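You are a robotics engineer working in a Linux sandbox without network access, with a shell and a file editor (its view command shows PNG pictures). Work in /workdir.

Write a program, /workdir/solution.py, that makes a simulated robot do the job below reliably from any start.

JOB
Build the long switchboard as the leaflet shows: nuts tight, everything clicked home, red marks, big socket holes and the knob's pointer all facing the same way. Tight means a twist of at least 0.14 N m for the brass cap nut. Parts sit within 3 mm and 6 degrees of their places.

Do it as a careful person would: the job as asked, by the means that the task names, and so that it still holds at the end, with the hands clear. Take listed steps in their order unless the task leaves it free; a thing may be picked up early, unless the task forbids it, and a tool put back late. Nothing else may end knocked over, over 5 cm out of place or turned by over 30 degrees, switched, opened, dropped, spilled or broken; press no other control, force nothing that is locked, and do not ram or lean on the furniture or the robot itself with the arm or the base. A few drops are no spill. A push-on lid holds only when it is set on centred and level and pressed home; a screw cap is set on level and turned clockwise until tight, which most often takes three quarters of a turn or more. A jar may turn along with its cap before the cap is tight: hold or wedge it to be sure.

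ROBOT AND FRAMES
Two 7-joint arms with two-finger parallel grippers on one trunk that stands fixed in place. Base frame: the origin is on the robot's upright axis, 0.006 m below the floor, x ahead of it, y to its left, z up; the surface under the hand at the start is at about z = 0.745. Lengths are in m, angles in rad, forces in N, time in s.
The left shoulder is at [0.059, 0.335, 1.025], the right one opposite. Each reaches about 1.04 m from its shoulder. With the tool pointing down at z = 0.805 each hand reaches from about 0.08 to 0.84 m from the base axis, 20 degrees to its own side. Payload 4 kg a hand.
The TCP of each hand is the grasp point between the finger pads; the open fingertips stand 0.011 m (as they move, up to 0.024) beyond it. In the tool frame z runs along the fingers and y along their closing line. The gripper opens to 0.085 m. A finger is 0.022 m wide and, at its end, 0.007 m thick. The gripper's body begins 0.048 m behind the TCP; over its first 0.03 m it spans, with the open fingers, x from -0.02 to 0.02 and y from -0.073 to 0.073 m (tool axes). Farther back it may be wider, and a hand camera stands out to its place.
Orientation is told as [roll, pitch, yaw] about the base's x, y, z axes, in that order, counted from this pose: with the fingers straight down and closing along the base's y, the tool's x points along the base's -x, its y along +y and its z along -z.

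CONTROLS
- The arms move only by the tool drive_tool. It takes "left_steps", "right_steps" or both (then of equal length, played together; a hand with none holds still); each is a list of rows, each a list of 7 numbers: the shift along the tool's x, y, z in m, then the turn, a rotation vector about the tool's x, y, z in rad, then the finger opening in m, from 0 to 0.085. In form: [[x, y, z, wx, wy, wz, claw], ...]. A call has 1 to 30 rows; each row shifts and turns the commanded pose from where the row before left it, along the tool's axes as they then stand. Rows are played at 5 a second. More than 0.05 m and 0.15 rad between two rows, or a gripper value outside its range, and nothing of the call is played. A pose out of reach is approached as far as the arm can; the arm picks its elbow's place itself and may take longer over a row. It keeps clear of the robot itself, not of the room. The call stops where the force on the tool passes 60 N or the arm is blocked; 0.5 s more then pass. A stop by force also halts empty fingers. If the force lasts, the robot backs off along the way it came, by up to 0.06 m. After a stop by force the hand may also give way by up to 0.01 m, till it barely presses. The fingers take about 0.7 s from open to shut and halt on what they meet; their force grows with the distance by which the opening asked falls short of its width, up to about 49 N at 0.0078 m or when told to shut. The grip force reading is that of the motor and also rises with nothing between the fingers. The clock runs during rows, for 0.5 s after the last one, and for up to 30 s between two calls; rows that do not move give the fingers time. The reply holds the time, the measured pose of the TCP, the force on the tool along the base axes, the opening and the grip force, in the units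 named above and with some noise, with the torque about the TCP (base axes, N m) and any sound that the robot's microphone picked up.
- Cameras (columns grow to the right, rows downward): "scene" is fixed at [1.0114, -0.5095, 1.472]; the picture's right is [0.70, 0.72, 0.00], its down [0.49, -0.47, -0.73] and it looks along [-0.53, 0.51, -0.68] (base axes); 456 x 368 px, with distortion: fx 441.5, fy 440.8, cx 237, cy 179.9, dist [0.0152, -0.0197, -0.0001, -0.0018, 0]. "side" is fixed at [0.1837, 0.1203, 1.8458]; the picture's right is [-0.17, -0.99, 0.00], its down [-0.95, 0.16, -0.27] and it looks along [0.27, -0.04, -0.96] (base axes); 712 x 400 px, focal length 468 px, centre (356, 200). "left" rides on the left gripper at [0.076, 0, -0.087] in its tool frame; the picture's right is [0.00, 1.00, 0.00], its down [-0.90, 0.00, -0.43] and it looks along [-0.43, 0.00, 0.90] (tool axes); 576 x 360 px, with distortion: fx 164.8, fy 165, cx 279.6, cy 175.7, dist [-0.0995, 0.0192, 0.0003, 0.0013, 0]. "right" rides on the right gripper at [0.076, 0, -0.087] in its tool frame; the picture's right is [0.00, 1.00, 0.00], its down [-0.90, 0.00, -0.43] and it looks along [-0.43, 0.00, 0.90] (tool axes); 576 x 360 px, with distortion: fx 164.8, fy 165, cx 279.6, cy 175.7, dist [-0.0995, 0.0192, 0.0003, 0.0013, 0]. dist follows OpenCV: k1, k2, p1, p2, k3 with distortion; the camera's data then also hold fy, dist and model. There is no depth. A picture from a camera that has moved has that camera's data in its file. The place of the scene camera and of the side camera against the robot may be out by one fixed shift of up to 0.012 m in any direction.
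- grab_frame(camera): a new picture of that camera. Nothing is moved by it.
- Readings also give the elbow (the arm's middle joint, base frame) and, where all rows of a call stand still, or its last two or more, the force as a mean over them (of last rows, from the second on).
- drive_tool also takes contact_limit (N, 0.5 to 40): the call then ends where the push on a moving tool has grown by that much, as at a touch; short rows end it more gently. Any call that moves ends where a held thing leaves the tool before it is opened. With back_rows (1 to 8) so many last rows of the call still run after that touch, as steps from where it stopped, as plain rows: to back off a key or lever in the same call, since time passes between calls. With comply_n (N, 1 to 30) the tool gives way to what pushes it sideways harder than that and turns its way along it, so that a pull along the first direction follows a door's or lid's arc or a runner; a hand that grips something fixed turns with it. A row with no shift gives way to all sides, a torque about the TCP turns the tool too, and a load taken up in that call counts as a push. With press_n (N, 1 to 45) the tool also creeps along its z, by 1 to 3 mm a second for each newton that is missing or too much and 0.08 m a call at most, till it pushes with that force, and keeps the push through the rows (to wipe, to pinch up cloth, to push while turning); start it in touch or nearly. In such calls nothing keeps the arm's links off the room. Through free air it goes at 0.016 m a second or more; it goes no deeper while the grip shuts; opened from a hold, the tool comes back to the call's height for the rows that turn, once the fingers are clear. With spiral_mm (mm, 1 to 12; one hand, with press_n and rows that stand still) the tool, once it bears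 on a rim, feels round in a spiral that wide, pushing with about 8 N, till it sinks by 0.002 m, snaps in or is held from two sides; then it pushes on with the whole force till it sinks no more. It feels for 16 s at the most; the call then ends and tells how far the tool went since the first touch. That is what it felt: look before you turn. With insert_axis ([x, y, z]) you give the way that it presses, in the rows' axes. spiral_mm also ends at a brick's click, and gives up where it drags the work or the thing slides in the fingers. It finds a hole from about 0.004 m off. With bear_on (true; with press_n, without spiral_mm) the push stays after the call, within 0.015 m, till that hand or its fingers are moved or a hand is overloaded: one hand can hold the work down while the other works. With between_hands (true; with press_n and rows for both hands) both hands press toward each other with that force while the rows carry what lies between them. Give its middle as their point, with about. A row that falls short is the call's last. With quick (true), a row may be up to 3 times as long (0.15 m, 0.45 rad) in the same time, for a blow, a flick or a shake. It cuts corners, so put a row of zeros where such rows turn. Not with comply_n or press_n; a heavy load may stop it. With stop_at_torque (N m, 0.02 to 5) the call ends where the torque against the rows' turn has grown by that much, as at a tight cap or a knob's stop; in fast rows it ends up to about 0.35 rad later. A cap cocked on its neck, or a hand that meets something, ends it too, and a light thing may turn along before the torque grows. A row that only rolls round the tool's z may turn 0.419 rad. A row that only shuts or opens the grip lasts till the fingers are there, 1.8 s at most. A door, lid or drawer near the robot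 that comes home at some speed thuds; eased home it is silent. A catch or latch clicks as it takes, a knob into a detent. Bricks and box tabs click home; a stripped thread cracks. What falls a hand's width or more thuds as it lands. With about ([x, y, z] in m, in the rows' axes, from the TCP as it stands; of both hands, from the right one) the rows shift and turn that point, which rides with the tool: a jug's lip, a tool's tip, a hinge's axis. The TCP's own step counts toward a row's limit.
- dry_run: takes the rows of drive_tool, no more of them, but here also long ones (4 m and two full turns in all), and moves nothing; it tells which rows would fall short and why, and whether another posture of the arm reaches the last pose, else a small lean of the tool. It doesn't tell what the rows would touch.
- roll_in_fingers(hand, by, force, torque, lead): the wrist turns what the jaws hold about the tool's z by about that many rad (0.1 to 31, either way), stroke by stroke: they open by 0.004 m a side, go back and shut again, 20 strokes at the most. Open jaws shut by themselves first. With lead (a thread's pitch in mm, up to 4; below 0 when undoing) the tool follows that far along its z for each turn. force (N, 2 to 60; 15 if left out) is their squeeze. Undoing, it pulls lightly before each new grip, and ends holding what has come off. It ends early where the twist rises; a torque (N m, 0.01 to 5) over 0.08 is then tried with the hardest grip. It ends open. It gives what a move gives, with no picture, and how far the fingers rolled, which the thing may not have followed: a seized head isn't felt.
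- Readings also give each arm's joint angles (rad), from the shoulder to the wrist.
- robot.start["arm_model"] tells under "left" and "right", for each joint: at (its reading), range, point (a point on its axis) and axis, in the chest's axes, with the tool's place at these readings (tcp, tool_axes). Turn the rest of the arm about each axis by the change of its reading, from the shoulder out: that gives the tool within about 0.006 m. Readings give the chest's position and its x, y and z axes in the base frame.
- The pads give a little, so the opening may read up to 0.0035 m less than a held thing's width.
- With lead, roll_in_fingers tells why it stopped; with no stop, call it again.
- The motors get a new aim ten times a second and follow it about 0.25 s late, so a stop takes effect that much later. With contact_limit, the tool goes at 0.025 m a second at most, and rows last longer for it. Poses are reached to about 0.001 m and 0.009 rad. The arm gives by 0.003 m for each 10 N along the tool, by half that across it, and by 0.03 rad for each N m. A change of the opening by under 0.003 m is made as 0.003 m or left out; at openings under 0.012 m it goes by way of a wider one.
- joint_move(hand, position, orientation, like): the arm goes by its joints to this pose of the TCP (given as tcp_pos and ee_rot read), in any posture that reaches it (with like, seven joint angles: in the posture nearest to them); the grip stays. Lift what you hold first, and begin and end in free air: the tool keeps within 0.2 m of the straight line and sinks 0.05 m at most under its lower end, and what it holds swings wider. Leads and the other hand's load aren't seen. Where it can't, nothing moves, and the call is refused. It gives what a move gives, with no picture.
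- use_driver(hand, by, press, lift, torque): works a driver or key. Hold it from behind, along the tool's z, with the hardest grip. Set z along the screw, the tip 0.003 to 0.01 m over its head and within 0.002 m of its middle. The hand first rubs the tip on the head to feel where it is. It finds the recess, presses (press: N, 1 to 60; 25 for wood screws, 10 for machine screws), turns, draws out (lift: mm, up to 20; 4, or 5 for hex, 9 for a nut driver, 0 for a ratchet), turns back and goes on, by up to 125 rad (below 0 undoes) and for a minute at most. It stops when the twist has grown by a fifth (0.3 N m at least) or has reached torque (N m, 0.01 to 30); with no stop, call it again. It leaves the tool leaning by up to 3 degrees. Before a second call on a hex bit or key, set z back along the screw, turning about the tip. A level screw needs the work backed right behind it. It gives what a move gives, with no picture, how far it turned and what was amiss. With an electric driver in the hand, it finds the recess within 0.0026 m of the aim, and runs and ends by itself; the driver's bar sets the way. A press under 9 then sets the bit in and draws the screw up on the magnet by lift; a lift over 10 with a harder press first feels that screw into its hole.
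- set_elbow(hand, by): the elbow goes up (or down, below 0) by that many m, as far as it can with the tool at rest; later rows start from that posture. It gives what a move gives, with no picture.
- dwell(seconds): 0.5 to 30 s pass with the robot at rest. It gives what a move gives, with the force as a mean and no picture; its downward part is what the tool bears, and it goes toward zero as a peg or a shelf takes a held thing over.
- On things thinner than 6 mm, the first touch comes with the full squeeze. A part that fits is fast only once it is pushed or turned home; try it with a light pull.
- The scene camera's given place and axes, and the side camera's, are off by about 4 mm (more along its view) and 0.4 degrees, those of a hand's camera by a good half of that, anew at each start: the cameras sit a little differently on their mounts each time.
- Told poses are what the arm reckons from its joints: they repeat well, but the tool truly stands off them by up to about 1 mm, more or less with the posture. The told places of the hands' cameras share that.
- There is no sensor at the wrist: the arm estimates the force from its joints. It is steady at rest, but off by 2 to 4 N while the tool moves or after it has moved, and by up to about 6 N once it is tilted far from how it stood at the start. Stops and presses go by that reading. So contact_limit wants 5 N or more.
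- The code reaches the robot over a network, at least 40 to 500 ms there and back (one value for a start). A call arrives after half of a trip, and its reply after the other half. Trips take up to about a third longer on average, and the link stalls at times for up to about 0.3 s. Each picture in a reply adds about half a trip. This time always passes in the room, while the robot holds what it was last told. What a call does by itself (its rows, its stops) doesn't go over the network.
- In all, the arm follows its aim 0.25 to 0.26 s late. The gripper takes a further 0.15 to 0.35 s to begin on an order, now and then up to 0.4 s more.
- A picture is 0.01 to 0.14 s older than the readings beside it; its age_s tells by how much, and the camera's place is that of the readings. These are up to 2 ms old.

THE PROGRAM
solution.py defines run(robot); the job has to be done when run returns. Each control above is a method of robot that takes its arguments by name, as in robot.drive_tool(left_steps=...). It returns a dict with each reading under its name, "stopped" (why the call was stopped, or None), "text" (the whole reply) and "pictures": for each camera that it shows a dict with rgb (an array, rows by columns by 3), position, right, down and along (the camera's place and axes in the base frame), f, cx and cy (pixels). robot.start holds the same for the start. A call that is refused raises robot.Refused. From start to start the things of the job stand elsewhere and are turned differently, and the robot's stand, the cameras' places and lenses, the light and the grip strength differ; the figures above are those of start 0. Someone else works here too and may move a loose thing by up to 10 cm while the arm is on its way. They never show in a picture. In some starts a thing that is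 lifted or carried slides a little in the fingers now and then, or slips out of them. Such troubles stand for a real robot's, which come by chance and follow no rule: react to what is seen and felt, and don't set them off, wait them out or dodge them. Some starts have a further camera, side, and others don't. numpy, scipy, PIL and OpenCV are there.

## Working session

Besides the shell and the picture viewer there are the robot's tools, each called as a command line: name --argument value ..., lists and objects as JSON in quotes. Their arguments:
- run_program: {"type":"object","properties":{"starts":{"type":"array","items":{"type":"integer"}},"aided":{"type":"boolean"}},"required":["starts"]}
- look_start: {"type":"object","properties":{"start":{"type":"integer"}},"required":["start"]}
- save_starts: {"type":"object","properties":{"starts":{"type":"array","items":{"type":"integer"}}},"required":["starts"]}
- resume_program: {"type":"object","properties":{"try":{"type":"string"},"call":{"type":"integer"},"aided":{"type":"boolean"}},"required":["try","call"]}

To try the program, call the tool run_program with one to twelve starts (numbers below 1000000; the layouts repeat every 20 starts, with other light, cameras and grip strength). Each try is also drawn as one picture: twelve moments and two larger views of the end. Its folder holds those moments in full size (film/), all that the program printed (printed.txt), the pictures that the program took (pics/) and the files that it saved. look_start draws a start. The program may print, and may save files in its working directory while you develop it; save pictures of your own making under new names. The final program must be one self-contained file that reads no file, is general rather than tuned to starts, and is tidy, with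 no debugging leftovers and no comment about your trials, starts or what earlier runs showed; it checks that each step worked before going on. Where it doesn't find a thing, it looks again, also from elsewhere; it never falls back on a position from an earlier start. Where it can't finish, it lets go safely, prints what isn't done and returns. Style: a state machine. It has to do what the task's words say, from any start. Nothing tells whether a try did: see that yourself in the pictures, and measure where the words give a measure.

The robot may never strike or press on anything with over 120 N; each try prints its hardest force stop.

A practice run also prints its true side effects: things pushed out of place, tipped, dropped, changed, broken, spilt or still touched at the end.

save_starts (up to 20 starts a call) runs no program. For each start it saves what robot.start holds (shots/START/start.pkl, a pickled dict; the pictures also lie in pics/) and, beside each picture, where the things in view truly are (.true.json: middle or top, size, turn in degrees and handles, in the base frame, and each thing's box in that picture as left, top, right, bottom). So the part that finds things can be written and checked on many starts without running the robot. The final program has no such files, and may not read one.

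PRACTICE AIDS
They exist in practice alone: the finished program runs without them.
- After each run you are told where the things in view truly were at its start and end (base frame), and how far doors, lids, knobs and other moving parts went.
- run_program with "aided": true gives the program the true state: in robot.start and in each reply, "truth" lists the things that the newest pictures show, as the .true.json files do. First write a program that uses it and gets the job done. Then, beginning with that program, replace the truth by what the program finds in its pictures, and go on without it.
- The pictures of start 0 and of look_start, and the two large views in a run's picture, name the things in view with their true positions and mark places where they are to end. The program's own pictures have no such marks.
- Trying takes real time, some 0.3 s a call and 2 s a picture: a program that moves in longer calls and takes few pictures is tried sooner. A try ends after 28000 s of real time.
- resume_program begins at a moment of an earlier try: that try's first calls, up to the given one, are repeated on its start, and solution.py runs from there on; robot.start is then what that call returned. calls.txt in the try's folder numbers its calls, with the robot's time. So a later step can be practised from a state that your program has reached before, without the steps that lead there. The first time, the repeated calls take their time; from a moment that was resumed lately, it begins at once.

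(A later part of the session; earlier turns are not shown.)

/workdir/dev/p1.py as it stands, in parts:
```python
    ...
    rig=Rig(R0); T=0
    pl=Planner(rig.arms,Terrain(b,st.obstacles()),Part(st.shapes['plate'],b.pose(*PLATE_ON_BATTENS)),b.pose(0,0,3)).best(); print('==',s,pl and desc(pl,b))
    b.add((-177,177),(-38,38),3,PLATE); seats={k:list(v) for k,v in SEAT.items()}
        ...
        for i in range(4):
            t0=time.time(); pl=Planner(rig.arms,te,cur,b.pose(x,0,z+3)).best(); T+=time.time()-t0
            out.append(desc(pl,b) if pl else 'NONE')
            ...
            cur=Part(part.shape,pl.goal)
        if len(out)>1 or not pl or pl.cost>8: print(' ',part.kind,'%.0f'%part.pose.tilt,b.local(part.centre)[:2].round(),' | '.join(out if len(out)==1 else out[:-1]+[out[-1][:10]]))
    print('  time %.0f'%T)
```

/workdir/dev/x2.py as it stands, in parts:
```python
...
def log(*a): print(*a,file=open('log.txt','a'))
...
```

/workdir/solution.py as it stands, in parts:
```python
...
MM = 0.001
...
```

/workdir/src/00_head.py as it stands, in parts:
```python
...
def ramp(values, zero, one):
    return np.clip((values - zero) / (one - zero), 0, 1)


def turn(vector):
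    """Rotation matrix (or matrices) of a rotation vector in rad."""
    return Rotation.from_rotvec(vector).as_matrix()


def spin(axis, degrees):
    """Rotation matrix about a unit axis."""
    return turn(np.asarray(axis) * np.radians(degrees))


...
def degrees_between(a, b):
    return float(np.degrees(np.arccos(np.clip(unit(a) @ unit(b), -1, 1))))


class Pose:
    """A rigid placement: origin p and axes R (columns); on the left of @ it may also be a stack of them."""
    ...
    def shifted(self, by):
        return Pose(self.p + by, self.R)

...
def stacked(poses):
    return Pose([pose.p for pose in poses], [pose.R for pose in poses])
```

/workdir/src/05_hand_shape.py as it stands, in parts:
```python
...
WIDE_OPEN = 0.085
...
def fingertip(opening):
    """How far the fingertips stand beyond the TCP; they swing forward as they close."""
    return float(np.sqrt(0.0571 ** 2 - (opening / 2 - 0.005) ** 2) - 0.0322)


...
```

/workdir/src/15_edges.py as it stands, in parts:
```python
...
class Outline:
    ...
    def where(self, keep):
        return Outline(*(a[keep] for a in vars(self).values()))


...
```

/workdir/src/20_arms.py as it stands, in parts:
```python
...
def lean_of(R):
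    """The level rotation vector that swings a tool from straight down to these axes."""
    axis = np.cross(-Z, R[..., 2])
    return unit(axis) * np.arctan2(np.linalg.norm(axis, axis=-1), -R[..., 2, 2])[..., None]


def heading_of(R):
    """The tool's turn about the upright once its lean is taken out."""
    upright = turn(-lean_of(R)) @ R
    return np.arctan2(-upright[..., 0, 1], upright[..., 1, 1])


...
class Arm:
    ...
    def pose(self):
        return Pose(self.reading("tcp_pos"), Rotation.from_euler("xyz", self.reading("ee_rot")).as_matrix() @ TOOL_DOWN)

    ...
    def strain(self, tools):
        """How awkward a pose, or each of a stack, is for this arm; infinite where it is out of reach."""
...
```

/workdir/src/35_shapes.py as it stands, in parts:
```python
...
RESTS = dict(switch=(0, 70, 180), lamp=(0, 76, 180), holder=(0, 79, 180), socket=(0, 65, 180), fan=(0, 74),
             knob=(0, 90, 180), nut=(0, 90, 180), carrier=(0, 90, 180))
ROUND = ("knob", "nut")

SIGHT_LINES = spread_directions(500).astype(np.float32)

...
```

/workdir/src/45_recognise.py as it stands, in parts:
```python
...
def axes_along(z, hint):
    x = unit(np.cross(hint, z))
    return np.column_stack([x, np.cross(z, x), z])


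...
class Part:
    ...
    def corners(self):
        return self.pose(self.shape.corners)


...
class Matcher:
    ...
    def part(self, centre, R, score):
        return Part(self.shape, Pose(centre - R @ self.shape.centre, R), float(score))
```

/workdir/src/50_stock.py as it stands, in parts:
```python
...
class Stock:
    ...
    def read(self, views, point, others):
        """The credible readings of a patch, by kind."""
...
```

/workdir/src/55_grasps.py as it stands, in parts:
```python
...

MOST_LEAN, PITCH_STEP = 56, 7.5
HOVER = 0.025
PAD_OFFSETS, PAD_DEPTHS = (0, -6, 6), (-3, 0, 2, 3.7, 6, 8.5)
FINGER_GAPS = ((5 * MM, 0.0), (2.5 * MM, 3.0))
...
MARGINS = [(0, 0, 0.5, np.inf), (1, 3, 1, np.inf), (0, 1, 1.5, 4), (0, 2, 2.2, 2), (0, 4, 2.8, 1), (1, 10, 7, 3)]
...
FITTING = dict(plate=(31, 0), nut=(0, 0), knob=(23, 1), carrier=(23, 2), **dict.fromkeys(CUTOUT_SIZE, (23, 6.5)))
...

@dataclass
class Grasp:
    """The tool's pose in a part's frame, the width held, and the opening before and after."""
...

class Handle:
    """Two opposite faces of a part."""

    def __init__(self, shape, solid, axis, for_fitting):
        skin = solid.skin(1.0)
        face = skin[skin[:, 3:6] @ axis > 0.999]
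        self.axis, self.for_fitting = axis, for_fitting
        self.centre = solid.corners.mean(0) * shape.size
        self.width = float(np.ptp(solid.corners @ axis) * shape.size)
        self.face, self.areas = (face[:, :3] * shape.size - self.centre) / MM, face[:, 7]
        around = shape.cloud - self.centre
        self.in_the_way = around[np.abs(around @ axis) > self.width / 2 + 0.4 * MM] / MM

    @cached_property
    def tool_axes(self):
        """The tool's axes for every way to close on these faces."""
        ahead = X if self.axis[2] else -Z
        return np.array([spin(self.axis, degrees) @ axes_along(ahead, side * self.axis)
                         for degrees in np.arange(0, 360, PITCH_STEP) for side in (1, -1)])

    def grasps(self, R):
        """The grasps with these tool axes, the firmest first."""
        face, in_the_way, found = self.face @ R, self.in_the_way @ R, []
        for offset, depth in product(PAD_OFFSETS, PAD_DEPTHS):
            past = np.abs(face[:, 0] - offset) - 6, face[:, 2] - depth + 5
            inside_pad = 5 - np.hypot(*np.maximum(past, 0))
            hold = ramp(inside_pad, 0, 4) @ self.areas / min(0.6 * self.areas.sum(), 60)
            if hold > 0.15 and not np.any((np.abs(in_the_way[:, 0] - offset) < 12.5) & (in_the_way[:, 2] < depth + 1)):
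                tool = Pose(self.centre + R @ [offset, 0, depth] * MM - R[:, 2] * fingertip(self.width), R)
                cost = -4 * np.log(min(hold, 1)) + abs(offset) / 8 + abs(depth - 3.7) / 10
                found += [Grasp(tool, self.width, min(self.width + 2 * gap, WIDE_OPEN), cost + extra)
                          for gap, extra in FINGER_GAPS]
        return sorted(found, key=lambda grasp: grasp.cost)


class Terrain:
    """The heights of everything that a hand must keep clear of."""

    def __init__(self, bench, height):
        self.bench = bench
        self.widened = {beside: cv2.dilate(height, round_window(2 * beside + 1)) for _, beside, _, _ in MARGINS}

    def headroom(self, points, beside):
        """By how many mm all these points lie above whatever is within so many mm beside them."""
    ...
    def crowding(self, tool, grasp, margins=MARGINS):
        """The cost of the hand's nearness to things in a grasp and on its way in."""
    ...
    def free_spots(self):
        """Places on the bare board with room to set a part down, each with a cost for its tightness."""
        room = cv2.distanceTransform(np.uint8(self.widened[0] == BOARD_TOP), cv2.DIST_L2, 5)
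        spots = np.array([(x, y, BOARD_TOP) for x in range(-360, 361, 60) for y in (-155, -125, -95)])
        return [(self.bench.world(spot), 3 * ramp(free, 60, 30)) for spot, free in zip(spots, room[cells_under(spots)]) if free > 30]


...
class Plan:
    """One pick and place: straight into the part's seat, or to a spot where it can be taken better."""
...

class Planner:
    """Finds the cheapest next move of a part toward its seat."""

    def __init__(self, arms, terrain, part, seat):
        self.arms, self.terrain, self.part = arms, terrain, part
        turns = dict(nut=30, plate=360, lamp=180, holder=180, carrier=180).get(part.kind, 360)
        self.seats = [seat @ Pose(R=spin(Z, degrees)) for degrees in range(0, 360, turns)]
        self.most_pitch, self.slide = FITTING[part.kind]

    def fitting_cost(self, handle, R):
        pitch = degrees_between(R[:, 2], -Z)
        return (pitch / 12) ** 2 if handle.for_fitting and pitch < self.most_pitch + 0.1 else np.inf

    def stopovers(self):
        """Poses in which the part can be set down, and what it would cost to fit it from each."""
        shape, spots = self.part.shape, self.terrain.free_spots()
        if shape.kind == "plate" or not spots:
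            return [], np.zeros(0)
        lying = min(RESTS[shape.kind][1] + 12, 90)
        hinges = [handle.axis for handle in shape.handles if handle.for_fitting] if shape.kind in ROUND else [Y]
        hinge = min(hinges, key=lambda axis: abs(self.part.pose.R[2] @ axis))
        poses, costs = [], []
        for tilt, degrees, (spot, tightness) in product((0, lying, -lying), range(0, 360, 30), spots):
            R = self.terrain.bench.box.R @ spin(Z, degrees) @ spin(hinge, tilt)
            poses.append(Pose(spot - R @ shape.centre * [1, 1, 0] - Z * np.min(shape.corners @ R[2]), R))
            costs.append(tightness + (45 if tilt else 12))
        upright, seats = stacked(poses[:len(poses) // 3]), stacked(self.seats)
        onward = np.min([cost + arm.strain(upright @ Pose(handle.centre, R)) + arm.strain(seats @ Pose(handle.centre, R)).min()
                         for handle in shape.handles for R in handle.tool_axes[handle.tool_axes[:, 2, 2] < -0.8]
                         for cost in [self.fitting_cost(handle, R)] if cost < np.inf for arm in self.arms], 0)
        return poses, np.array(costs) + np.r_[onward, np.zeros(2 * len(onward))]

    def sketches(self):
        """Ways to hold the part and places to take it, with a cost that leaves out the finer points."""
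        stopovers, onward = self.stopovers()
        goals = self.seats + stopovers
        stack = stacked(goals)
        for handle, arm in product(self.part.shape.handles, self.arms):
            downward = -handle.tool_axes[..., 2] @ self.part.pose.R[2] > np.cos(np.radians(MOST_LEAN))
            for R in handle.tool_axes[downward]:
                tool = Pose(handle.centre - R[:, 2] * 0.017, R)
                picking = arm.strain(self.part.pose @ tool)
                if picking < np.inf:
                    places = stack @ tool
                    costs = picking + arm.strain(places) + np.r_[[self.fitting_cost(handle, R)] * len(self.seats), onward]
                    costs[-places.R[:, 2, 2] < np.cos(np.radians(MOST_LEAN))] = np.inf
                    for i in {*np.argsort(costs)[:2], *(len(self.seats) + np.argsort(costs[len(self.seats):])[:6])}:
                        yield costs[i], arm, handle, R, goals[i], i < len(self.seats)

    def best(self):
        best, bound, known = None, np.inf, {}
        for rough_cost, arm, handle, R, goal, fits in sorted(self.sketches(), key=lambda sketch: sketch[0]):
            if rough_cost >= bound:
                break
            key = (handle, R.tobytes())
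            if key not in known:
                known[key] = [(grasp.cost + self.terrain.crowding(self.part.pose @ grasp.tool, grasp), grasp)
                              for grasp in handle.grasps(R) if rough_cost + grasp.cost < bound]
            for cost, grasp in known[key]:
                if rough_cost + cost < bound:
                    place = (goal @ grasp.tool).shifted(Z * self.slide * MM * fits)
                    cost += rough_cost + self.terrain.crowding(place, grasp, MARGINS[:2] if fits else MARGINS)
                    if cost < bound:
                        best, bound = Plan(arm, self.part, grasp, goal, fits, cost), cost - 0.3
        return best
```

```bash
cd /workdir && cat dev/x2.py dev/e5.py; cat dev/lg.sh
```

```text
import pickle,time,os,traceback
np.set_printoptions(precision=2,suppress=True,linewidth=200)
def log(*a): print(*a,file=open('log.txt','a'))
PICS=[]
def snap(arm,tag=''):
    r=arm.rig.robot.grab_frame(camera=arm.name); v=View(arm.camera,r['pictures'][arm.name],arm.width); v.truth=r.get('truth')
    PICS.append(dict(tag=tag,cam=arm.name,pic=r['pictures'][arm.name],truth=r.get('truth'),poses=None,widths={arm.name:arm.width}))
    return v
def brief(arm):
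    r=arm.rig.readings;h=arm.name
    std={'text','pictures','truth','chest position','chest axes','stops so far'}
    o='left' if h=='right' else 'right'
    return {k.replace(h+'_',''):(v[:70] if k=='stopped' else v) for k,v in r.items() if not k.startswith('stopped in') and 'tcp_pos' not in k and 'ee_rot' not in k and k not in std and not k.startswith(o) and 'joint' not in k and 'elbow' not in k and v is not None}
def six(P): return np.r_[P.p*1e3,np.degrees(turn_vector(P.R))]
def dump(name,rig,**kw):
    pickle.dump(dict(mounts=[(a.camera.mount.p,a.camera.mount.R) for a in rig.arms],**{k:(v.p,v.R) if isinstance(v,Pose) else v for k,v in kw.items()}),open(name,'wb'))
def restore(robot,s,name):
    now=robot.start
    class R0: start=pickle.load(open(f'/workdir/shots/{s}/start.pkl','rb'))
    rig=Rig(R0); rig.robot=robot; rig.call('dwell',seconds=0.5)
    d=pickle.load(open(name,'rb'))
    for a,m in zip(rig.arms,d.pop('mounts')): a.camera.mount=Pose(*m); a.aim=a.pose
    return rig,{k:Pose(*v) if isinstance(v,tuple) else v for k,v in d.items()}
def cam_at(P,u,v,z,yaw,tilt=np.eye(3)):
    R=P.R@spin(Z,90)@pointing_down(yaw)@tilt
    return Pose(P(np.array([u,v,z]))-R@CAMERA_ON_TOOL,R)
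def run(robot):
    try: main(robot)
    except Exception: log(traceback.format_exc())
    finally: pickle.dump(PICS,open('pics.pkl','wb'))
_call=Rig.call
def _logged(self,control,**kw):
    r=_call(self,control,**kw)
    with open('calls.log','a') as f:
        for a in self.arms:
            rows=kw.get(a.name+'_steps')
            if rows or kw.get('hand')==a.name:
                aim=a.aim
                for row in rows or []: aim=aim@Pose(row[:3],turn(row[3:6]))
                print(control[:5],a.name[0],len(rows or []),{k:v for k,v in kw.items() if 'steps' not in k and v},a.pose.p*1e3,'err',six(aim.inverse@a.pose).round(1),brief(a),a.reading('joint angles'),file=f)
    return r
Rig.call=_logged
def main(robot):
    rig=Rig(robot); L,R=rig.arms
    V=[View(a.camera,robot.start['pictures'][a.name],0.085) for a in rig.arms]
    P=next(g for g in (spot_plate(v,0.77) for v in V) if g)
    rig.go({L:[cam_at(P,-.25,.03,.28,180)],R:[cam_at(P,.25,.03,.28,180)]},quick=True)
    V+=[snap(L,'high'),snap(R,'high')]
    P,k,F=calibrate(V,P,1,PLATE_RIM,(10,10,6,4,2)); log(six(P),k,F.share)
    V=V[2:]
    for a,o,sg,y0 in((L,R,-1,270),(R,L,1,90)):
        rig.go({o:[cam_at(P,-sg*.4,0,.25,180)],a:[cam_at(P,sg*.16,.06,.17,y0)]},quick=True); V.append(snap(a,'cal'))
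        a.go(cam_at(P,sg*.02,.1,.17,y0)); V.append(snap(a,'cal'))
        a.go(cam_at(P,sg*.1,.08,.2,180,spin(X,sg*30)),quick=True); V.append(snap(a,'cal'))
        a.go(cam_at(P,-sg*.13,.04,.18,360-y0),quick=True); V.append(snap(a,'cal'))
        a.go(cam_at(P,sg*.3,0,.2,180),quick=True)
    P,k,F=calibrate(V,P,k,PLATE_RIM,(7,7,4,2))
    P,k,F=calibrate(V,P,k,PLATE_EDGES,(2,1.5,1.5)); log(six(P),k,F.share,F.error)
    B0=P@Pose(np.array([0,110.3,29])*MM*k); sp=[.003]*3+[.001,.001,.01]
    for a in rig.arms:
        own=[v for v in V if v.camera is a.camera]
        B,F=refit(own,B0,k,[(BOX_EDGES,ORANGE)],sp); log('box',a.name,six(P.inverse@B)/k,F.share,F.error)
        Q,F=refit(own,P,k,[(PLATE_EDGES,BLUE)],sp); log('plate',a.name,six(P.inverse@Q),F.share,F.error)
    a=R
    G=Q@Pose([0,0,fingertip(0.077)-0.009],pointing_down(180))
    log({k:v for k,v in robot.dry_run(right_steps=a.rows([G.shifted(Z*.05),G],.3,1.0)).items()})
    log({k:v for k,v in robot.dry_run(right_steps=a.rows([G.shifted(Z*.05),G.shifted(X*.4+Z*.1),G],.3,1.0)).items()})
    a.go(G.shifted(Z*0.05),quick=True); v=snap(a,'pre')
    Q2,F=refit([v],Q,k,[(PLATE_EDGES,BLUE)],sp); log('local',six(Q.inverse@Q2),F.share)
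    G=Q2@Q.inverse@G
    a.settle(G.shifted(Z*.015)); log('err',six(G.shifted(Z*.015).inverse@a.pose))
    log(a.feel(G),brief(a)); a.grip(0); log(brief(a))
    a.go(G.shifted(Z*0.08)); v=snap(a,'held')
    H0=G.inverse@Q2
    W,F=refit([v],v.tool@H0,k,[(PLATE_EDGES,BLUE)],[.002]*3+[.03,.03,.02]); H=v.tool.inverse@W
    log('inhand',six(H0.inverse@H),F.share,F.error)
    T=B@Pose([0,0,3*MM*k])@H.inverse
    a.go(T.shifted(Z*.04)); a.settle(T.shifted(Z*.017)); log('err',six(T.shifted(Z*.017).inverse@a.pose),brief(a)); snap(a,'above')
    log(a.feel(T.shifted(-Z*.003)),brief(a),six(T.inverse@a.pose)); v=snap(a,'down')
    a.grip(0.085); a.go(T.shifted(Z*0.07)); V2=[snap(a,'after')]
    a.go(cam_at(P,.17,.11,.17,90)); V2.append(snap(a,'after'))
    W,F=refit(V2,B@Pose([0,0,3*MM*k]),k,[(PLATE_EDGES,BLUE)],[.004]*3+[.03,.03,.02]); log('seated',six(B.inverse@W),F.share)
    dump('state.pkl',rig,P=P,k=k,B=B,W=W)
sed -e "s/'ft_force': \[[^]]*\], //; s/'torque': \[[^]]*\], //; s/array//g; s/  */ /g; s/'grip_force': [0-9.]*//; s/'time_s': //; s/'grip_width'://; s/'mean force': //; s/[(),]//g; s/'stopped': 'stopped in row [0-9]* [a-z]* hand: the force on the tool changed[^']*'/TOUCH/" $1
```

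View /workdir/start0/pics/000_side.png

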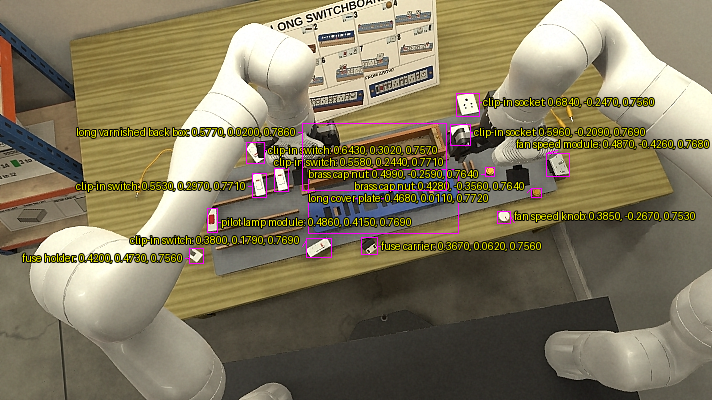

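```bash
cd /workdir/dev && ls /tmp/st*.pkl; time python p1.py 0 1 3 5 6 7 8 9 10 12 13 14
```

```text
/tmp/st0.pkl
/tmp/st1.pkl
/tmp/st10.pkl
/tmp/st12.pkl
/tmp/st13.pkl
/tmp/st14.pkl
/tmp/st3.pkl
/tmp/st5.pkl
/tmp/st6.pkl
/tmp/st7.pkl
/tmp/st8.pkl
/tmp/st9.pkl
== 0 l FIT c3 w76 gap4.4 off0 d6.0 th0 lean 0/0 -> [0. 0.] t0
  nut 0 [ 272. -102.] r set c15 w18 gap5.0 off0 d3.7 th0 lean 0/0 -> [  -0. -125.] t0 | l FIT c1 w
  lamp 0 [-405.  -58.] l FIT c16 w55 gap5.0 off0 d0.0 th0 lean 0/0 -> [-113.    0.] t0
  carrier 66 [ -59. -207.] l FIT c17 w31 gap5.0 off6 d0.0 th22 lean 43/22 -> [-135.    0.] t0
  time 2
== 1 l FIT c3 w74 gap5.0 off0 d6.0 th0 lean 0/0 -> [0. 0.] t0
  nut 0 [293. -84.] r set c15 w18 gap5.0 off0 d3.7 th0 lean 0/0 -> [   0. -125.] t0 | l FIT c1 w
  socket 59 [327.  98.] r set c45 w53 gap5.0 off0 d3.7 th68 lean 9/9 -> [360. -88.] t77 | r FIT c15 
  carrier 90 [ 223. -114.] r set c28 w30 gap5.0 off-6 d3.7 th52 lean 38/52 -> [   0. -125.] t0 | l FIT c1 w
  time 2
== 3 l FIT c3 w73 gap5.0 off0 d6.0 th0 lean 0/0 -> [ 0. -0.] t0
  nut 180 [ 397. -219.] r set c68 w18 gap2.5 off0 d0.0 th142 lean 38/53 -> [ 305. -120.] t90 | r set c30 w18 gap5.0 off0 d0.0 th45 lean 45/45 -> [ 300. -125.] t0 | r FIT c1 w
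  switch 0 [-349.   43.] l FIT c10 w52 gap5.0 off6 d3.7 th8 lean 8/7 -> [0. 0.] t0
  switch 70 [-254.   96.] l set c20 w52 gap5.0 off0 d3.7 th38 lean 33/38 -> [-60. -95.] t0 | l FIT c2 w
  carrier 90 [  84. -222.] r set c29 w30 gap2.5 off-6 d3.7 th52 lean 38/52 -> [   0. -125.] t0 | l FIT c1 w
  time 3
== 5 l FIT c2 w73 gap5.0 off0 d6.0 th0 lean 0/0 -> [0. 0.] t0
  nut 0 [291.  99.] r set c15 w18 gap5.0 off0 d3.7 th0 lean 0/0 -> [  -0. -125.] t0 | l FIT c1 w
  holder 176 [-159. -234.] l set c53 w30 gap5.0 off0 d0.0 th142 lean 41/52 -> [   6. -125.] t90 | l set c23 w53 gap5.0 off0 d3.7 th52 lean 38/52 -> [  -0. -125.] t0 | l FIT c1 w
  switch 7 [-283.   56.] l set c16 w21 gap5.0 off0 d3.7 th0 lean 7/0 -> [-60. -95.] t0 | l FIT c2 w
  socket 0 [229.  50.] r FIT c12 w53 gap5.0 off0 d0.0 th0 lean 0/0 -> [-34.   0.] t0
  knob 90 [ 276. -204.] l set c28 w25 gap5.0 off6 d2.0 th52 lean 38/53 -> [  -0. -125.] t0 | l FIT c3 w
  carrier 90 [ 231. -185.] r set c23 w30 gap5.0 off-0 d0.0 th52 lean 38/53 -> [  -0. -125.] t0 | l FIT c1 w
  time 3
== 6 l FIT c3 w74 gap5.0 off0 d6.0 th0 lean 0/0 -> [ 0. -0.] t0
  switch 4 [-365.   -3.] l FIT c10 w53 gap5.0 off6 d2.0 th15 lean 11/15 -> [-90.  -0.] t0
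  switch 23 [-292.   83.] l set c15 w21 gap5.0 off0 d3.7 th15 lean 8/15 -> [ -60. -125.] t0 | l FIT c2 w
  knob 42 [ 395. -198.] r set c17 w25 gap5.0 off-6 d3.7 th38 lean 16/37 -> [ 360. -125.] t0 | r FIT c1 w
  carrier 90 [474.  30.] r set c46 w30 gap5.0 off0 d2.0 th90 lean 1/0 -> [ 360. -111.] t90 | r set c22 w30 gap5.0 off-6 d2.0 th52 lean 37/52 -> [   0. -125.] t0 | l FIT c1 w
  time 2
== 7 l FIT c3 w77 gap4.2 off0 d6.0 th0 lean 0/0 -> [0. 0.] t0
  nut 0 [ 326. -180.] r set c15 w19 gap5.0 off0 d3.7 th0 lean 0/0 -> [   0. -125.] t0 | l FIT c1 w
  switch 70 [-226.  102.] l set c48 w55 gap5.0 off0 d3.7 th90 lean 20/8 -> [   3. -120.] t82 | r set c24 w55 gap5.0 off-0 d3.7 th52 lean 29/52 -> [ 360. -125.] t0 | r FIT c2 w
  fan 74 [443.  52.] r set c19 w55 gap5.0 off-0 d3.7 th45 lean 29/45 -> [300. -95.] t0 | r FIT c1 w
  carrier 94 [ -14. -212.] l set c25 w31 gap5.0 off-6 d2.0 th52 lean 42/53 -> [-60. -95.] t0 | l FIT c1 w
  time 2
== 8 l FIT c10 w74 gap5.0 off-0 d2.0 th15 lean 15/15 -> [-0.  0.] t0
  nut 0 [334. -63.] r set c15 w18 gap5.0 off0 d3.7 th0 lean 0/0 -> [   0. -125.] t0 | l FIT c2 w
  lamp 0 [-263.  -49.] l FIT c9 w53 gap2.5 off-6 d3.7 th8 lean 8/8 -> [-113.    0.] t0
  switch 70 [-457. -195.] l set c21 w53 gap5.0 off-0 d3.7 th38 lean 33/38 -> [-60. -95.] t0 | l FIT c3 w
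  switch 0 [-315.   84.] l set c21 w21 gap5.0 off-0 d3.7 th8 lean 8/7 -> [-60. -95.] t0 | l FIT c7 w
  switch 0 [-236.   59.] l set c19 w21 gap5.0 off-0 d3.7 th8 lean 8/8 -> [   0. -125.] t0 | r set c17 w53 gap5.0 off0 d3.7 th0 lean 0/0 -> [ 300. -125.] t0 | r FIT c5 w
  socket 0 [230.  -0.] r set c21 w53 gap5.0 off0 d3.7 th0 lean 0/0 -> [   0. -125.] t0 | l FIT c5 w
  socket 0 [384.  92.] r set c21 w43 gap5.0 off6 d6.0 th22 lean 22/23 -> [ 300. -125.] t0 | r FIT c6 w
  fan 0 [383.  -1.] r set c16 w43 gap5.0 off0 d3.7 th8 lean 8/8 -> [ 300. -125.] t0 | r FIT c3 w
  carrier 90 [444. -64.] r set c51 w24 gap5.0 off6 d0.0 th90 lean 1/0 -> [ 300. -139.] t90 | r set c23 w30 gap5.0 off6 d3.7 th45 lean 45/45 -> [   0. -125.] t0 | l FIT c3 w
  time 3
== 9 l FIT c2 w77 gap3.9 off0 d6.0 th0 lean 0/0 -> [0. 0.] t0
  holder 0 [-271. -167.] l FIT c10 w55 gap2.5 off-6 d3.7 th15 lean 15/15 -> [-135.    0.] t0
  switch 0 [-329.   -0.] l FIT c10 w55 gap5.0 off0 d0.0 th0 lean 0/0 -> [0. 0.] t0
  switch 173 [-248.  117.] NONE
  carrier 90 [ 217. -211.] r set c48 w25 gap5.0 off-6 d3.7 th90 lean 1/0 -> [ 293. -113.] t90 | r set c24 w32 gap5.0 off-6 d0.0 th52 lean 37/52 -> [   0. -125.] t0 | l FIT c1 w
  time 2
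== 10 l FIT c9 w75 gap4.8 off0 d2.0 th15 lean 15/15 -> [-0.  0.] t0
  nut 0 [ 328. -138.] r set c15 w18 gap5.0 off0 d3.7 th0 lean 0/0 -> [  -0. -125.] t0 | l FIT c1 w
  nut 180 [ 366. -214.] r set c59 w18 gap5.0 off0 d0.0 th142 lean 37/53 -> [  -2. -119.] t90 | r set c48 w18 gap5.0 off0 d3.7 th90 lean 0/0 -> [  -2. -119.] t90 | r set c48 w18 gap5.0 off0 d3.7 th90 lean 0/0 -> [  -2. -119.] t90 | r set c48 
  switch 53 [-347.   92.] NONE
  switch 0 [-329. -107.] l FIT c14 w54 gap5.0 off0 d0.0 th15 lean 15/15 -> [-0. -0.] t0
  switch 0 [-262.    0.] l FIT c15 w54 gap5.0 off6 d3.7 th15 lean 15/15 -> [22. -0.] t0
  switch 0 [-207.   80.] l set c21 w54 gap5.0 off6 d6.0 th15 lean 15/15 -> [  -0. -125.] t0 | r FIT c5 w
  socket 0 [230.  -0.] r set c20 w54 gap5.0 off0 d3.7 th0 lean 0/0 -> [  -0. -125.] t0 | l FIT c4 w
  socket 0 [378.  90.] r set c22 w54 gap5.0 off6 d6.0 th22 lean 23/23 -> [300. -95.] t0 | r FIT c6 w
  carrier 96 [   4. -207.] r set c48 w25 gap5.0 off-6 d3.7 th90 lean 6/0 -> [  -7. -113.] t90 | r set c48 w31 gap5.0 off0 d3.7 th90 lean 0/0 -> [  -7. -113.] t90 | r set c48 w31 gap5.0 off0 d3.7 th90 lean 0/0 -> [  -7. -113.] t90 | r set c48 
  time 3
== 12 l FIT c3 w75 gap5.0 off0 d6.0 th0 lean 0/0 -> [0. 0.] t0
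  nut 90 [ 378. -208.] r set c47 w18 gap5.0 off0 d3.7 th98 lean 10/7 -> [   1. -132.] t90 | l set c28 w18 gap5.0 off0 d-0.0 th38 lean 53/37 -> [   0. -125.] t0 | r FIT c2 w
  switch 70 [-238. -216.] l set c28 w54 gap5.0 off-6 d-3.0 th45 lean 25/45 -> [ -60. -125.] t0 | l FIT c3 w
  carrier 90 [452.  -3.] r set c48 w24 gap5.0 off6 d3.7 th90 lean 1/0 -> [  12. -132.] t90 | l set c23 w31 gap5.0 off-6 d3.7 th45 lean 45/45 -> [ -60. -125.] t0 | l FIT c1 w
  time 3
== 13 r FIT c2 w74 gap5.0 off0 d6.0 th0 lean 0/0 -> [-0. -0.] t0
  nut 90 [330.  92.] r set c47 w18 gap5.0 off0 d3.7 th90 lean 4/0 -> [ 301. -118.] t90 | r set c32 w18 gap5.0 off6 d0.0 th53 lean 37/52 -> [ 300. -125.] t0 | r FIT c0 w
  lamp 76 [-242. -217.] l FIT c12 w53 gap5.0 off-0 d3.7 th22 lean 54/23 -> [-112.    0.] t0
  carrier 90 [ 104. -221.] r set c24 w30 gap5.0 off6 d2.0 th38 lean 53/37 -> [ 300. -125.] t0 | r FIT c1 w
  time 2
== 14 l FIT c2 w74 gap5.0 off0 d6.0 th0 lean 0/0 -> [0. 0.] t0
  switch 180 [-295.  117.] NONE
  switch 70 [-228. -231.] l set c48 w53 gap5.0 off0 d3.7 th98 lean 28/15 -> [   0. -130.] t82 | r set c21 w53 gap5.0 off-0 d3.7 th45 lean 37/45 -> [300. -95.] t0 | r FIT c2 w
  switch 0 [-85.  79.] l FIT c9 w53 gap5.0 off0 d2.0 th0 lean 0/0 -> [90.  0.] t0
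  fan 28 [439.  58.] r FIT c10 w53 gap2.5 off0 d2.0 th0 lean 28/0 -> [124.   0.] t0
  carrier 119 [ 190. -204.] l set c53 w24 gap5.0 off-6 d-0.0 th105 lean 14/15 -> [   7. -113.] t90 | r set c33 w30 gap5.0 off0 d0.0 th52 lean 37/52 -> [300. -95.] t0 | l FIT c3 w
  time 2
real	0m40.855s
user	0m40.305s
sys	0m0.516s
```

```bash
cd /workdir && python - <<'EOF'
import re
p='src/55_grasps.py'; s=open(p).read()
a=s.index('class Handle:'); b=s.index('class Terrain:')
s=s[:a]+'''class Handle:
    """Two opposite faces of a part."""

    def __init__(self, shape, solid, axis, for_fitting):
        skin = solid.skin(1.0)
        self.axis, self.for_fitting = axis, for_fitting
        self.centre = solid.corners.mean(0) * shape.size
        self.width = float(np.ptp(solid.corners @ axis) * shape.size)
        self.faces = [((face[:, :3] * shape.size - self.centre) / MM, face[:, 7])
                      for side in (1, -1) for face in [skin[side * skin[:, 3:6] @ axis > 0.999]]]
        around = shape.cloud - self.centre
        self.in_the_way = around[np.abs(around @ axis) > self.width / 2 + 0.4 * MM][::3] / MM

    @lru_cache(None)
    def approaches(self, roll):
        """The tool's axes for every way to close on these faces, each with the cost of its firmest hold."""
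        ahead = X if self.axis[2] else -Z
        axes = [spin(self.axis, degrees) @ axes_along(ahead, side * self.axis) @ spin(X, roll)
                for degrees in np.arange(0, 360, PITCH_STEP) for side in (1, -1)]
        return [(R, cost) for R in axes for cost in [self.holding_costs(R).min()] if cost < np.inf]

    def holding_costs(self, R):
        """How poor the hold is with the fingertips at each of PAD_SPOTS."""
        offset, depth = PAD_SPOTS.T[..., None]
        hold = 1
        for points, areas in self.faces:
            x, _, z = (points @ R).T
            inside_pad = 5 - np.hypot(np.maximum(np.abs(x - offset) - 6, 0), np.maximum(z - depth + 5, 0))
            hold = np.minimum(hold, ramp(inside_pad, 0, 4) @ areas / min(0.6 * areas.sum(), 60))
        x, _, z = (self.in_the_way @ R).T
        possible = (hold > 0.15) & ~np.any((np.abs(x - offset) < 12.5) & (z < depth + 1), 1)
        costs = -7 * np.log(np.maximum(hold, 0.1)) + np.abs(PAD_SPOTS - [0, 3.7]) @ [0.12, 0.1]
        return np.where(possible, costs, np.inf)

    def grasps(self, R):
        """The grasps with these tool axes; where they meet the faces askew, the fingers open wider."""
        skew = abs(R[:, 2] @ self.axis)
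        return [Grasp(Pose(self.centre + R @ [offset, 0, depth] * MM - R[:, 2] * fingertip(self.width), R),
                      self.width, min(self.width + 2 * gap + 0.04 * round(skew, 2), WIDE_OPEN), cost + extra + 30 * skew)
                for (offset, depth), cost in zip(PAD_SPOTS, self.holding_costs(R)) if cost < np.inf
                for gap, extra in FINGER_GAPS]


'''+s[b:]
s=s.replace("PAD_OFFSETS, PAD_DEPTHS = (0, -6, 6), (-3, 0, 2, 3.7, 6, 8.5)","PAD_SPOTS = np.array(list(product((0, -6, 6), (-3, 0, 2, 3.7, 6, 8.5))))")
a=s.index('class Planner:')
s=s[:a]+'''class Planner:
    """Finds the cheapest next move of a part toward its seat; fee is the cost of setting it down on the way."""

    def __init__(self, arms, terrain, part, seat, fee):
        self.arms, self.terrain, self.part, self.fee = arms, terrain, part, fee
        self.seats = [seat @ Pose(R=spin(Z, degrees)) for degrees in range(0, 360, SYMMETRY.get(part.kind, 360))]
        self.most_pitch, self.slide = FITTING[part.kind]

    def best(self):
        plan = self.search([], [0], None)
        if plan is None or plan.cost > self.fee:
            plan = self.search(list(self.stopovers()), [0], plan)
        return plan or self.search(list(self.stopovers()), [0, -12, 12, -24, 24], None)

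    def fitting_cost(self, handle, R):
        pitch = degrees_between(R[:, 2], -Z)
        square = handle.for_fitting and abs(R[:, 2] @ handle.axis) < 0.01
        return (pitch / 12) ** 2 if square and pitch < self.most_pitch + 0.1 else np.inf

    def stopovers(self):
        """Poses in which the part can be set down, upright, on its side or upside down, each with its cost."""
        shape = self.part.shape
        if shape.kind not in RESTS:
            return
        lying = min(RESTS[shape.kind][1] + 12, 90)
        hinges = [handle.axis for handle in shape.handles if handle.for_fitting] if shape.kind in ROUND else [Y]
        hinge = min(hinges, key=lambda axis: abs(self.part.pose.R[2] @ axis))
        tilts = [tilt for tilt in (0, lying, -lying, 180) if abs(tilt) < self.part.pose.tilt + 60]
        for tilt, degrees, (spot, tightness) in product(tilts, range(0, 360, 30), self.terrain.free_spots()):
            R = self.terrain.bench.box.R @ spin(Z, degrees) @ spin(hinge, tilt)
            yield Pose(spot - R @ shape.centre * [1, 1, 0] - Z * np.min(shape.corners @ R[2]), R), self.fee + tightness

    def sketches(self, stopovers, rolls):
        """Ways to hold the part and places to take it, with a rough cost of all the moves that it then needs."""
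        goals = self.seats + [pose for pose, _ in stopovers]
        poses, holds, strains = stacked([self.part.pose] + goals), [], []
        for handle, roll in product(self.part.shape.handles, rolls):
            for R, holding in handle.approaches(roll):
                fitting = self.fitting_cost(handle, R)
                if stopovers or fitting < np.inf:
                    tools = poses @ Pose(handle.centre - R[:, 2] * 0.017, R)
                    for arm in self.arms:
                        holds.append((holding, fitting, arm, handle, R))
                        strains.append(np.where(leans_too_far(tools.R), np.inf, arm.strain(tools)).astype(np.float32))
        holding, fitting = np.array([hold[:2] for hold in holds], np.float32).T[..., None]
        picking, seating, passing = np.split(np.array(strains), [1, 1 + len(self.seats)], 1)
        costs = seating + fitting
        for _ in range(3):
            onward = np.min(passing + holding + costs.min(1, keepdims=True), 0) + [fee for _, fee in stopovers]
            costs = np.hstack([seating + fitting, passing + np.float32(onward)])
        costs += picking
        costs[:, :len(self.seats)] += 0 if self.part.pose.tilt < 35 else np.inf
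        for row in np.flatnonzero(costs.min(1) < np.inf):
            for column in np.argsort(costs[row])[:12]:
                yield costs[row, column], *holds[row][2:], goals[column], column < len(self.seats)

    def search(self, stopovers, rolls, best):
        bound, known = best.cost if best else np.inf, {}
        for rough_cost, arm, handle, R, goal, fits in sorted(self.sketches(stopovers, rolls), key=lambda sketch: sketch[0]):
            if rough_cost >= bound:
                break
            key = (handle, R.tobytes())
            if key not in known:
                known[key] = [(grasp.cost + self.terrain.crowding(self.part.pose @ grasp.tool, grasp), grasp)
                              for grasp in handle.grasps(R) if rough_cost + grasp.cost < bound]
            for cost, grasp in known[key]:
                if rough_cost + cost < bound:
                    place = (goal @ grasp.tool).shifted(Z * self.slide * MM * fits)
                    cost += rough_cost + self.terrain.crowding(place, grasp, MARGINS[:2] if fits else MARGINS)
                    if cost < bound:
                        best, bound = Plan(arm, self.part, grasp, goal, fits, cost), cost - 0.3
        return best


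'''
s=s.replace("MOST_LEAN, PITCH_STEP = 56, 7.5","PITCH_STEP = 7.5")
s=s.replace('''@dataclass
class Grasp:''','''def leans_too_far(R):
    """The hand can lean farther with its camera on top than with it beneath, and but little toward a finger."""
    return (-R[..., 2, 2] < np.cos(np.radians(np.where(R[..., 2, 0] > 0, 56, 46)))) | (np.abs(R[..., 2, 1]) > 0.5)


@dataclass
class Grasp:''')
open(p,'w').write(s)
p='src/35_shapes.py'; s=open(p).read()
s=s.replace('ROUND = ("knob", "nut")\n','ROUND = ("knob", "nut")\nSYMMETRY = dict(nut=30, lamp=180, holder=180, carrier=180)\n')
open(p,'w').write(s)
p='src/20_arms.py'; s=open(p).read()
s=s.replace('''    upright = turn(-lean_of(R)) @ R
    return np.arctan2(-upright[..., 0, 1], upright[..., 1, 1])''','''    return np.arctan2(-R[..., 1, 0] - R[..., 0, 1], R[..., 1, 1] - R[..., 0, 0])''')
open(p,'w').write(s)
p='dev/p1.py'; s=open(p).read()
s=s.replace("b.pose(0,0,3)).best()","b.pose(0,0,3),12).best()").replace("b.pose(x,0,z+3)).best()","b.pose(x,0,z+3),10+4*i).best()").replace("if len(out)>1 or not pl or pl.cost>8:","if len(out)>2 or part.pose.tilt>15 or not pl or pl.cost>9:")
open(p,'w').write(s)
EOF
cd dev; time python p1.py 0 1 3 5 6 7 8 9 10 12 13 14
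```

```text
== 0 l FIT c4 w76 gap4.4 off0 d6.0 th0 lean 0/0 -> [0. 0.] t0
  fan 23 [ 438. -128.] r FIT c2 w55 gap5.0 off0 d3.7 th0 lean 23/0 -> [124.   0.] t0
  carrier 66 [ -59. -207.] l set c21 w31 gap5.0 off-6 d0.0 th30 lean 36/30 -> [-60. -95.] t0 | l FIT c1 w
  time 2
== 1 l FIT c3 w74 gap5.0 off0 d6.0 th0 lean 0/0 -> [0. 0.] t0
  socket 59 [327.  98.] r set c22 w53 gap5.0 off0 d2.0 th68 lean 9/9 -> [366. -99.] t77 | r set c21 w53 gap5.0 off0 d3.7 th38 lean 39/37 -> [360. -95.] t0 | r FIT c2 w
  carrier 90 [ 223. -114.] r set c26 w30 gap5.0 off-6 d3.7 th52 lean 38/52 -> [   0. -125.] t0 | l FIT c1 w
  time 2
== 3 l FIT c3 w73 gap5.0 off0 d6.0 th0 lean 0/0 -> [ 0. -0.] t0
  nut 180 [ 397. -219.] r set c46 w18 gap5.0 off-6 d3.7 th165 lean 15/15 -> [ 300. -125.] t180 | r set c52 w18 gap5.0 off0 d0.0 th142 lean 37/53 -> [ 304. -120.] t90 | r set c40 w18 gap5.0 off0 d0.0 th45 lean 45/45 -> [ 300. -125.] t0 | r FIT c1 w
  switch 0 [-349.   43.] l FIT c10 w52 gap5.0 off6 d3.7 th8 lean 8/7 -> [0. 0.] t0
  switch 70 [-254.   96.] l set c18 w52 gap5.0 off0 d3.7 th38 lean 33/38 -> [-60. -95.] t0 | l FIT c2 w
  socket 26 [417.  83.] r FIT c6 w52 gap5.0 off0 d2.0 th0 lean 26/0 -> [56.  0.] t0
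  carrier 90 [  84. -222.] r set c27 w30 gap2.5 off-6 d2.0 th52 lean 38/52 -> [   0. -125.] t0 | l FIT c1 w
  time 3
== 5 l FIT c3 w73 gap5.0 off0 d6.0 th0 lean 0/0 -> [0. 0.] t0
  holder 176 [-159. -234.] l set c38 w30 gap5.0 off0 d0.0 th142 lean 41/53 -> [  -0. -119.] t90 | l set c39 w53 gap5.0 off-0 d3.7 th90 lean 0/0 -> [ -60. -119.] t90 | l set c47 w53 gap5.0 off-0 d3.7 th90 lean 0/0 -> [ -60. -119.] t90 | l set c55 
  knob 90 [ 276. -204.] l set c26 w25 gap5.0 off6 d2.0 th52 lean 38/53 -> [  -0. -125.] t0 | l FIT c3 w
  carrier 90 [ 231. -185.] l set c21 w30 gap5.0 off6 d2.0 th45 lean 45/45 -> [  -0. -125.] t0 | l FIT c1 w
  time 3
== 6 l FIT c3 w74 gap5.0 off0 d6.0 th0 lean 0/0 -> [ 0. -0.] t0
  switch 4 [-365.   -3.] l FIT c11 w53 gap5.0 off-0 d2.0 th8 lean 12/8 -> [-90.  -0.] t0
  switch 23 [-292.   83.] l set c13 w21 gap5.0 off0 d3.7 th15 lean 8/15 -> [ -60. -125.] t0 | l FIT c2 w
  socket 30 [435. -89.] r FIT c9 w53 gap2.5 off0 d3.7 th0 lean 30/0 -> [56.  0.] t0
  knob 42 [ 395. -198.] r set c15 w25 gap5.0 off-6 d3.7 th38 lean 16/37 -> [ 360. -125.] t0 | r FIT c1 w
  carrier 90 [474.  30.] r set c30 w30 gap5.0 off0 d0.0 th90 lean 1/0 -> [ 360. -111.] t90 | r set c24 w30 gap5.0 off-6 d2.0 th52 lean 37/52 -> [   0. -125.] t0 | l FIT c1 w
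  time 2
== 7 l FIT c4 w77 gap4.2 off0 d6.0 th0 lean 0/0 -> [0. 0.] t0
  switch 70 [-226.  102.] l set c31 w55 gap5.0 off-0 d3.7 th98 lean 28/16 -> [   5. -122.] t82 | r set c27 w55 gap5.0 off-6 d3.7 th52 lean 29/53 -> [300. -95.] t0 | r FIT c2 w
  fan 74 [443.  52.] r set c17 w55 gap5.0 off-0 d3.7 th45 lean 29/45 -> [300. -95.] t0 | r FIT c1 w
  carrier 94 [ -14. -212.] l set c23 w31 gap5.0 off-6 d2.0 th52 lean 42/53 -> [-60. -95.] t0 | l FIT c1 w
  time 2
== 8 l FIT c10 w74 gap5.0 off0 d6.0 th15 lean 15/15 -> [-0.  0.] t0
  lamp 0 [-263.  -49.] l FIT c10 w53 gap2.5 off-6 d3.7 th8 lean 8/8 -> [-113.    0.] t0
  switch 70 [-457. -195.] l set c19 w53 gap5.0 off-0 d3.7 th38 lean 33/38 -> [-60. -95.] t0 | l FIT c3 w
  carrier 90 [444. -64.] r set c37 w24 gap2.5 off6 d3.7 th90 lean 1/0 -> [ 300. -139.] t90 | r set c25 w30 gap5.0 off6 d2.0 th45 lean 45/45 -> [   0. -125.] t0 | l FIT c3 w
  time 3
== 9 l FIT c3 w77 gap3.9 off0 d6.0 th0 lean 0/0 -> [0. 0.] t0
  holder 0 [-271. -167.] l FIT c11 w55 gap2.5 off-6 d3.7 th15 lean 15/15 -> [-135.    0.] t0
  switch 0 [-329.   -0.] l FIT c12 w55 gap5.0 off0 d2.0 th0 lean 0/0 -> [0. 0.] t0
  switch 173 [-248.  117.] l set c64 w34 gap5.0 off6 d0.0 th142 lean 40/37 -> [   0. -125.] t180 | l set c61 w11 gap5.0 off-0 d2.0 th180 lean 0/0 -> [-60. -95.] t180 | l set c73 w11 gap5.0 off-0 d2.0 th180 lean 0/0 -> [-60. -95.] t180 | l set c85 
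  carrier 90 [ 217. -211.] r set c32 w25 gap5.0 off-6 d3.7 th90 lean 1/0 -> [ -12. -118.] t90 | l set c35 w32 gap2.5 off6 d2.0 th45 lean 45/45 -> [ -60. -125.] t0 | l FIT c0 w
  time 2
== 10 l FIT c10 w75 gap4.8 off0 d6.0 th15 lean 15/15 -> [-0.  0.] t0
  nut 180 [ 366. -214.] r set c49 w18 gap5.0 off0 d2.0 th142 lean 37/52 -> [367. -96.] t90 | r set c34 w18 gap5.0 off0 d0.0 th45 lean 45/45 -> [360. -95.] t0 | r FIT c2 w
  switch 53 [-347.   92.] NONE
  switch 0 [-329. -107.] l FIT c18 w54 gap5.0 off0 d0.0 th15 lean 15/15 -> [-0. -0.] t0
  switch 0 [-262.    0.] l FIT c16 w54 gap5.0 off6 d3.7 th15 lean 15/15 -> [22. -0.] t0
  carrier 96 [   4. -207.] r set c34 w25 gap5.0 off-6 d3.7 th90 lean 6/0 -> [374. -95.] t90 | r set c25 w31 gap5.0 off-6 d2.0 th45 lean 45/45 -> [  -0. -125.] t0 | l FIT c2 w
  time 4
== 12 l FIT c3 w75 gap5.0 off0 d6.0 th0 lean 0/0 -> [0. 0.] t0
  nut 90 [ 378. -208.] r set c32 w18 gap5.0 off0 d3.7 th98 lean 10/7 -> [306. -97.] t90 | r set c38 w18 gap5.0 off-0 d0.0 th45 lean 45/45 -> [300. -95.] t0 | r FIT c1 w
  switch 70 [-238. -216.] l set c29 w54 gap5.0 off-6 d-3.0 th52 lean 18/53 -> [ -60. -125.] t0 | l FIT c3 w
  fan 20 [363.  84.] r FIT c3 w54 gap5.0 off0 d3.7 th0 lean 20/0 -> [124.   0.] t0
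  carrier 90 [452.  -3.] r set c32 w24 gap5.0 off6 d3.7 th90 lean 1/0 -> [   0. -109.] t90 | l set c24 w31 gap5.0 off6 d2.0 th45 lean 45/45 -> [   0. -125.] t0 | l FIT c1 w
  time 2
== 13 r FIT c2 w74 gap5.0 off0 d6.0 th0 lean 0/0 -> [-0. -0.] t0
  nut 90 [330.  92.] r set c29 w18 gap5.0 off0 d3.7 th90 lean 4/0 -> [ 301. -118.] t90 | r set c35 w18 gap5.0 off0 d3.7 th90 lean 0/0 -> [ 301. -118.] t90 | r set c41 w18 gap5.0 off6 d0.0 th53 lean 37/52 -> [ 300. -125.] t0 | r FIT c0 w
  lamp 76 [-242. -217.] r set c18 w53 gap5.0 off0 d3.7 th38 lean 39/37 -> [ 300. -125.] t0 | r FIT c1 w
  carrier 90 [ 104. -221.] r set c22 w30 gap5.0 off6 d2.0 th38 lean 53/37 -> [ 300. -125.] t0 | r FIT c1 w
  time 3
== 14 l FIT c3 w74 gap5.0 off0 d6.0 th0 lean 0/0 -> [0. 0.] t0
  switch 180 [-295.  117.] l set c54 w32 gap5.0 off0 d0.0 th165 lean 15/15 -> [   0. -125.] t180 | r set c61 w32 gap5.0 off0 d3.7 th180 lean 0/0 -> [300. -95.] t180 | r set c70 w53 gap5.0 off-0 d-3.0 th135 lean 45/53 -> [295. -95.] t82 | r set c31 
  switch 70 [-228. -231.] l set c32 w53 gap5.0 off0 d3.7 th98 lean 28/15 -> [   3. -130.] t82 | r set c23 w53 gap5.0 off-0 d3.7 th45 lean 37/45 -> [300. -95.] t0 | r FIT c2 w
  switch 0 [-85.  79.] l FIT c10 w53 gap5.0 off0 d2.0 th0 lean 0/0 -> [90.  0.] t0
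  fan 28 [439.  58.] r FIT c11 w53 gap2.5 off0 d2.0 th0 lean 28/0 -> [124.   0.] t0
  carrier 119 [ 190. -204.] l set c39 w24 gap5.0 off-6 d-0.0 th105 lean 14/15 -> [-60. -81.] t90 | l set c39 w30 gap5.0 off0 d3.7 th90 lean 0/0 -> [-60. -81.] t90 | l set c47 w30 gap5.0 off0 d3.7 th90 lean 0/0 -> [-60. -81.] t90 | l set c55 
  time 3
real	0m41.281s
user	0m40.796s
sys	0m0.420s
```

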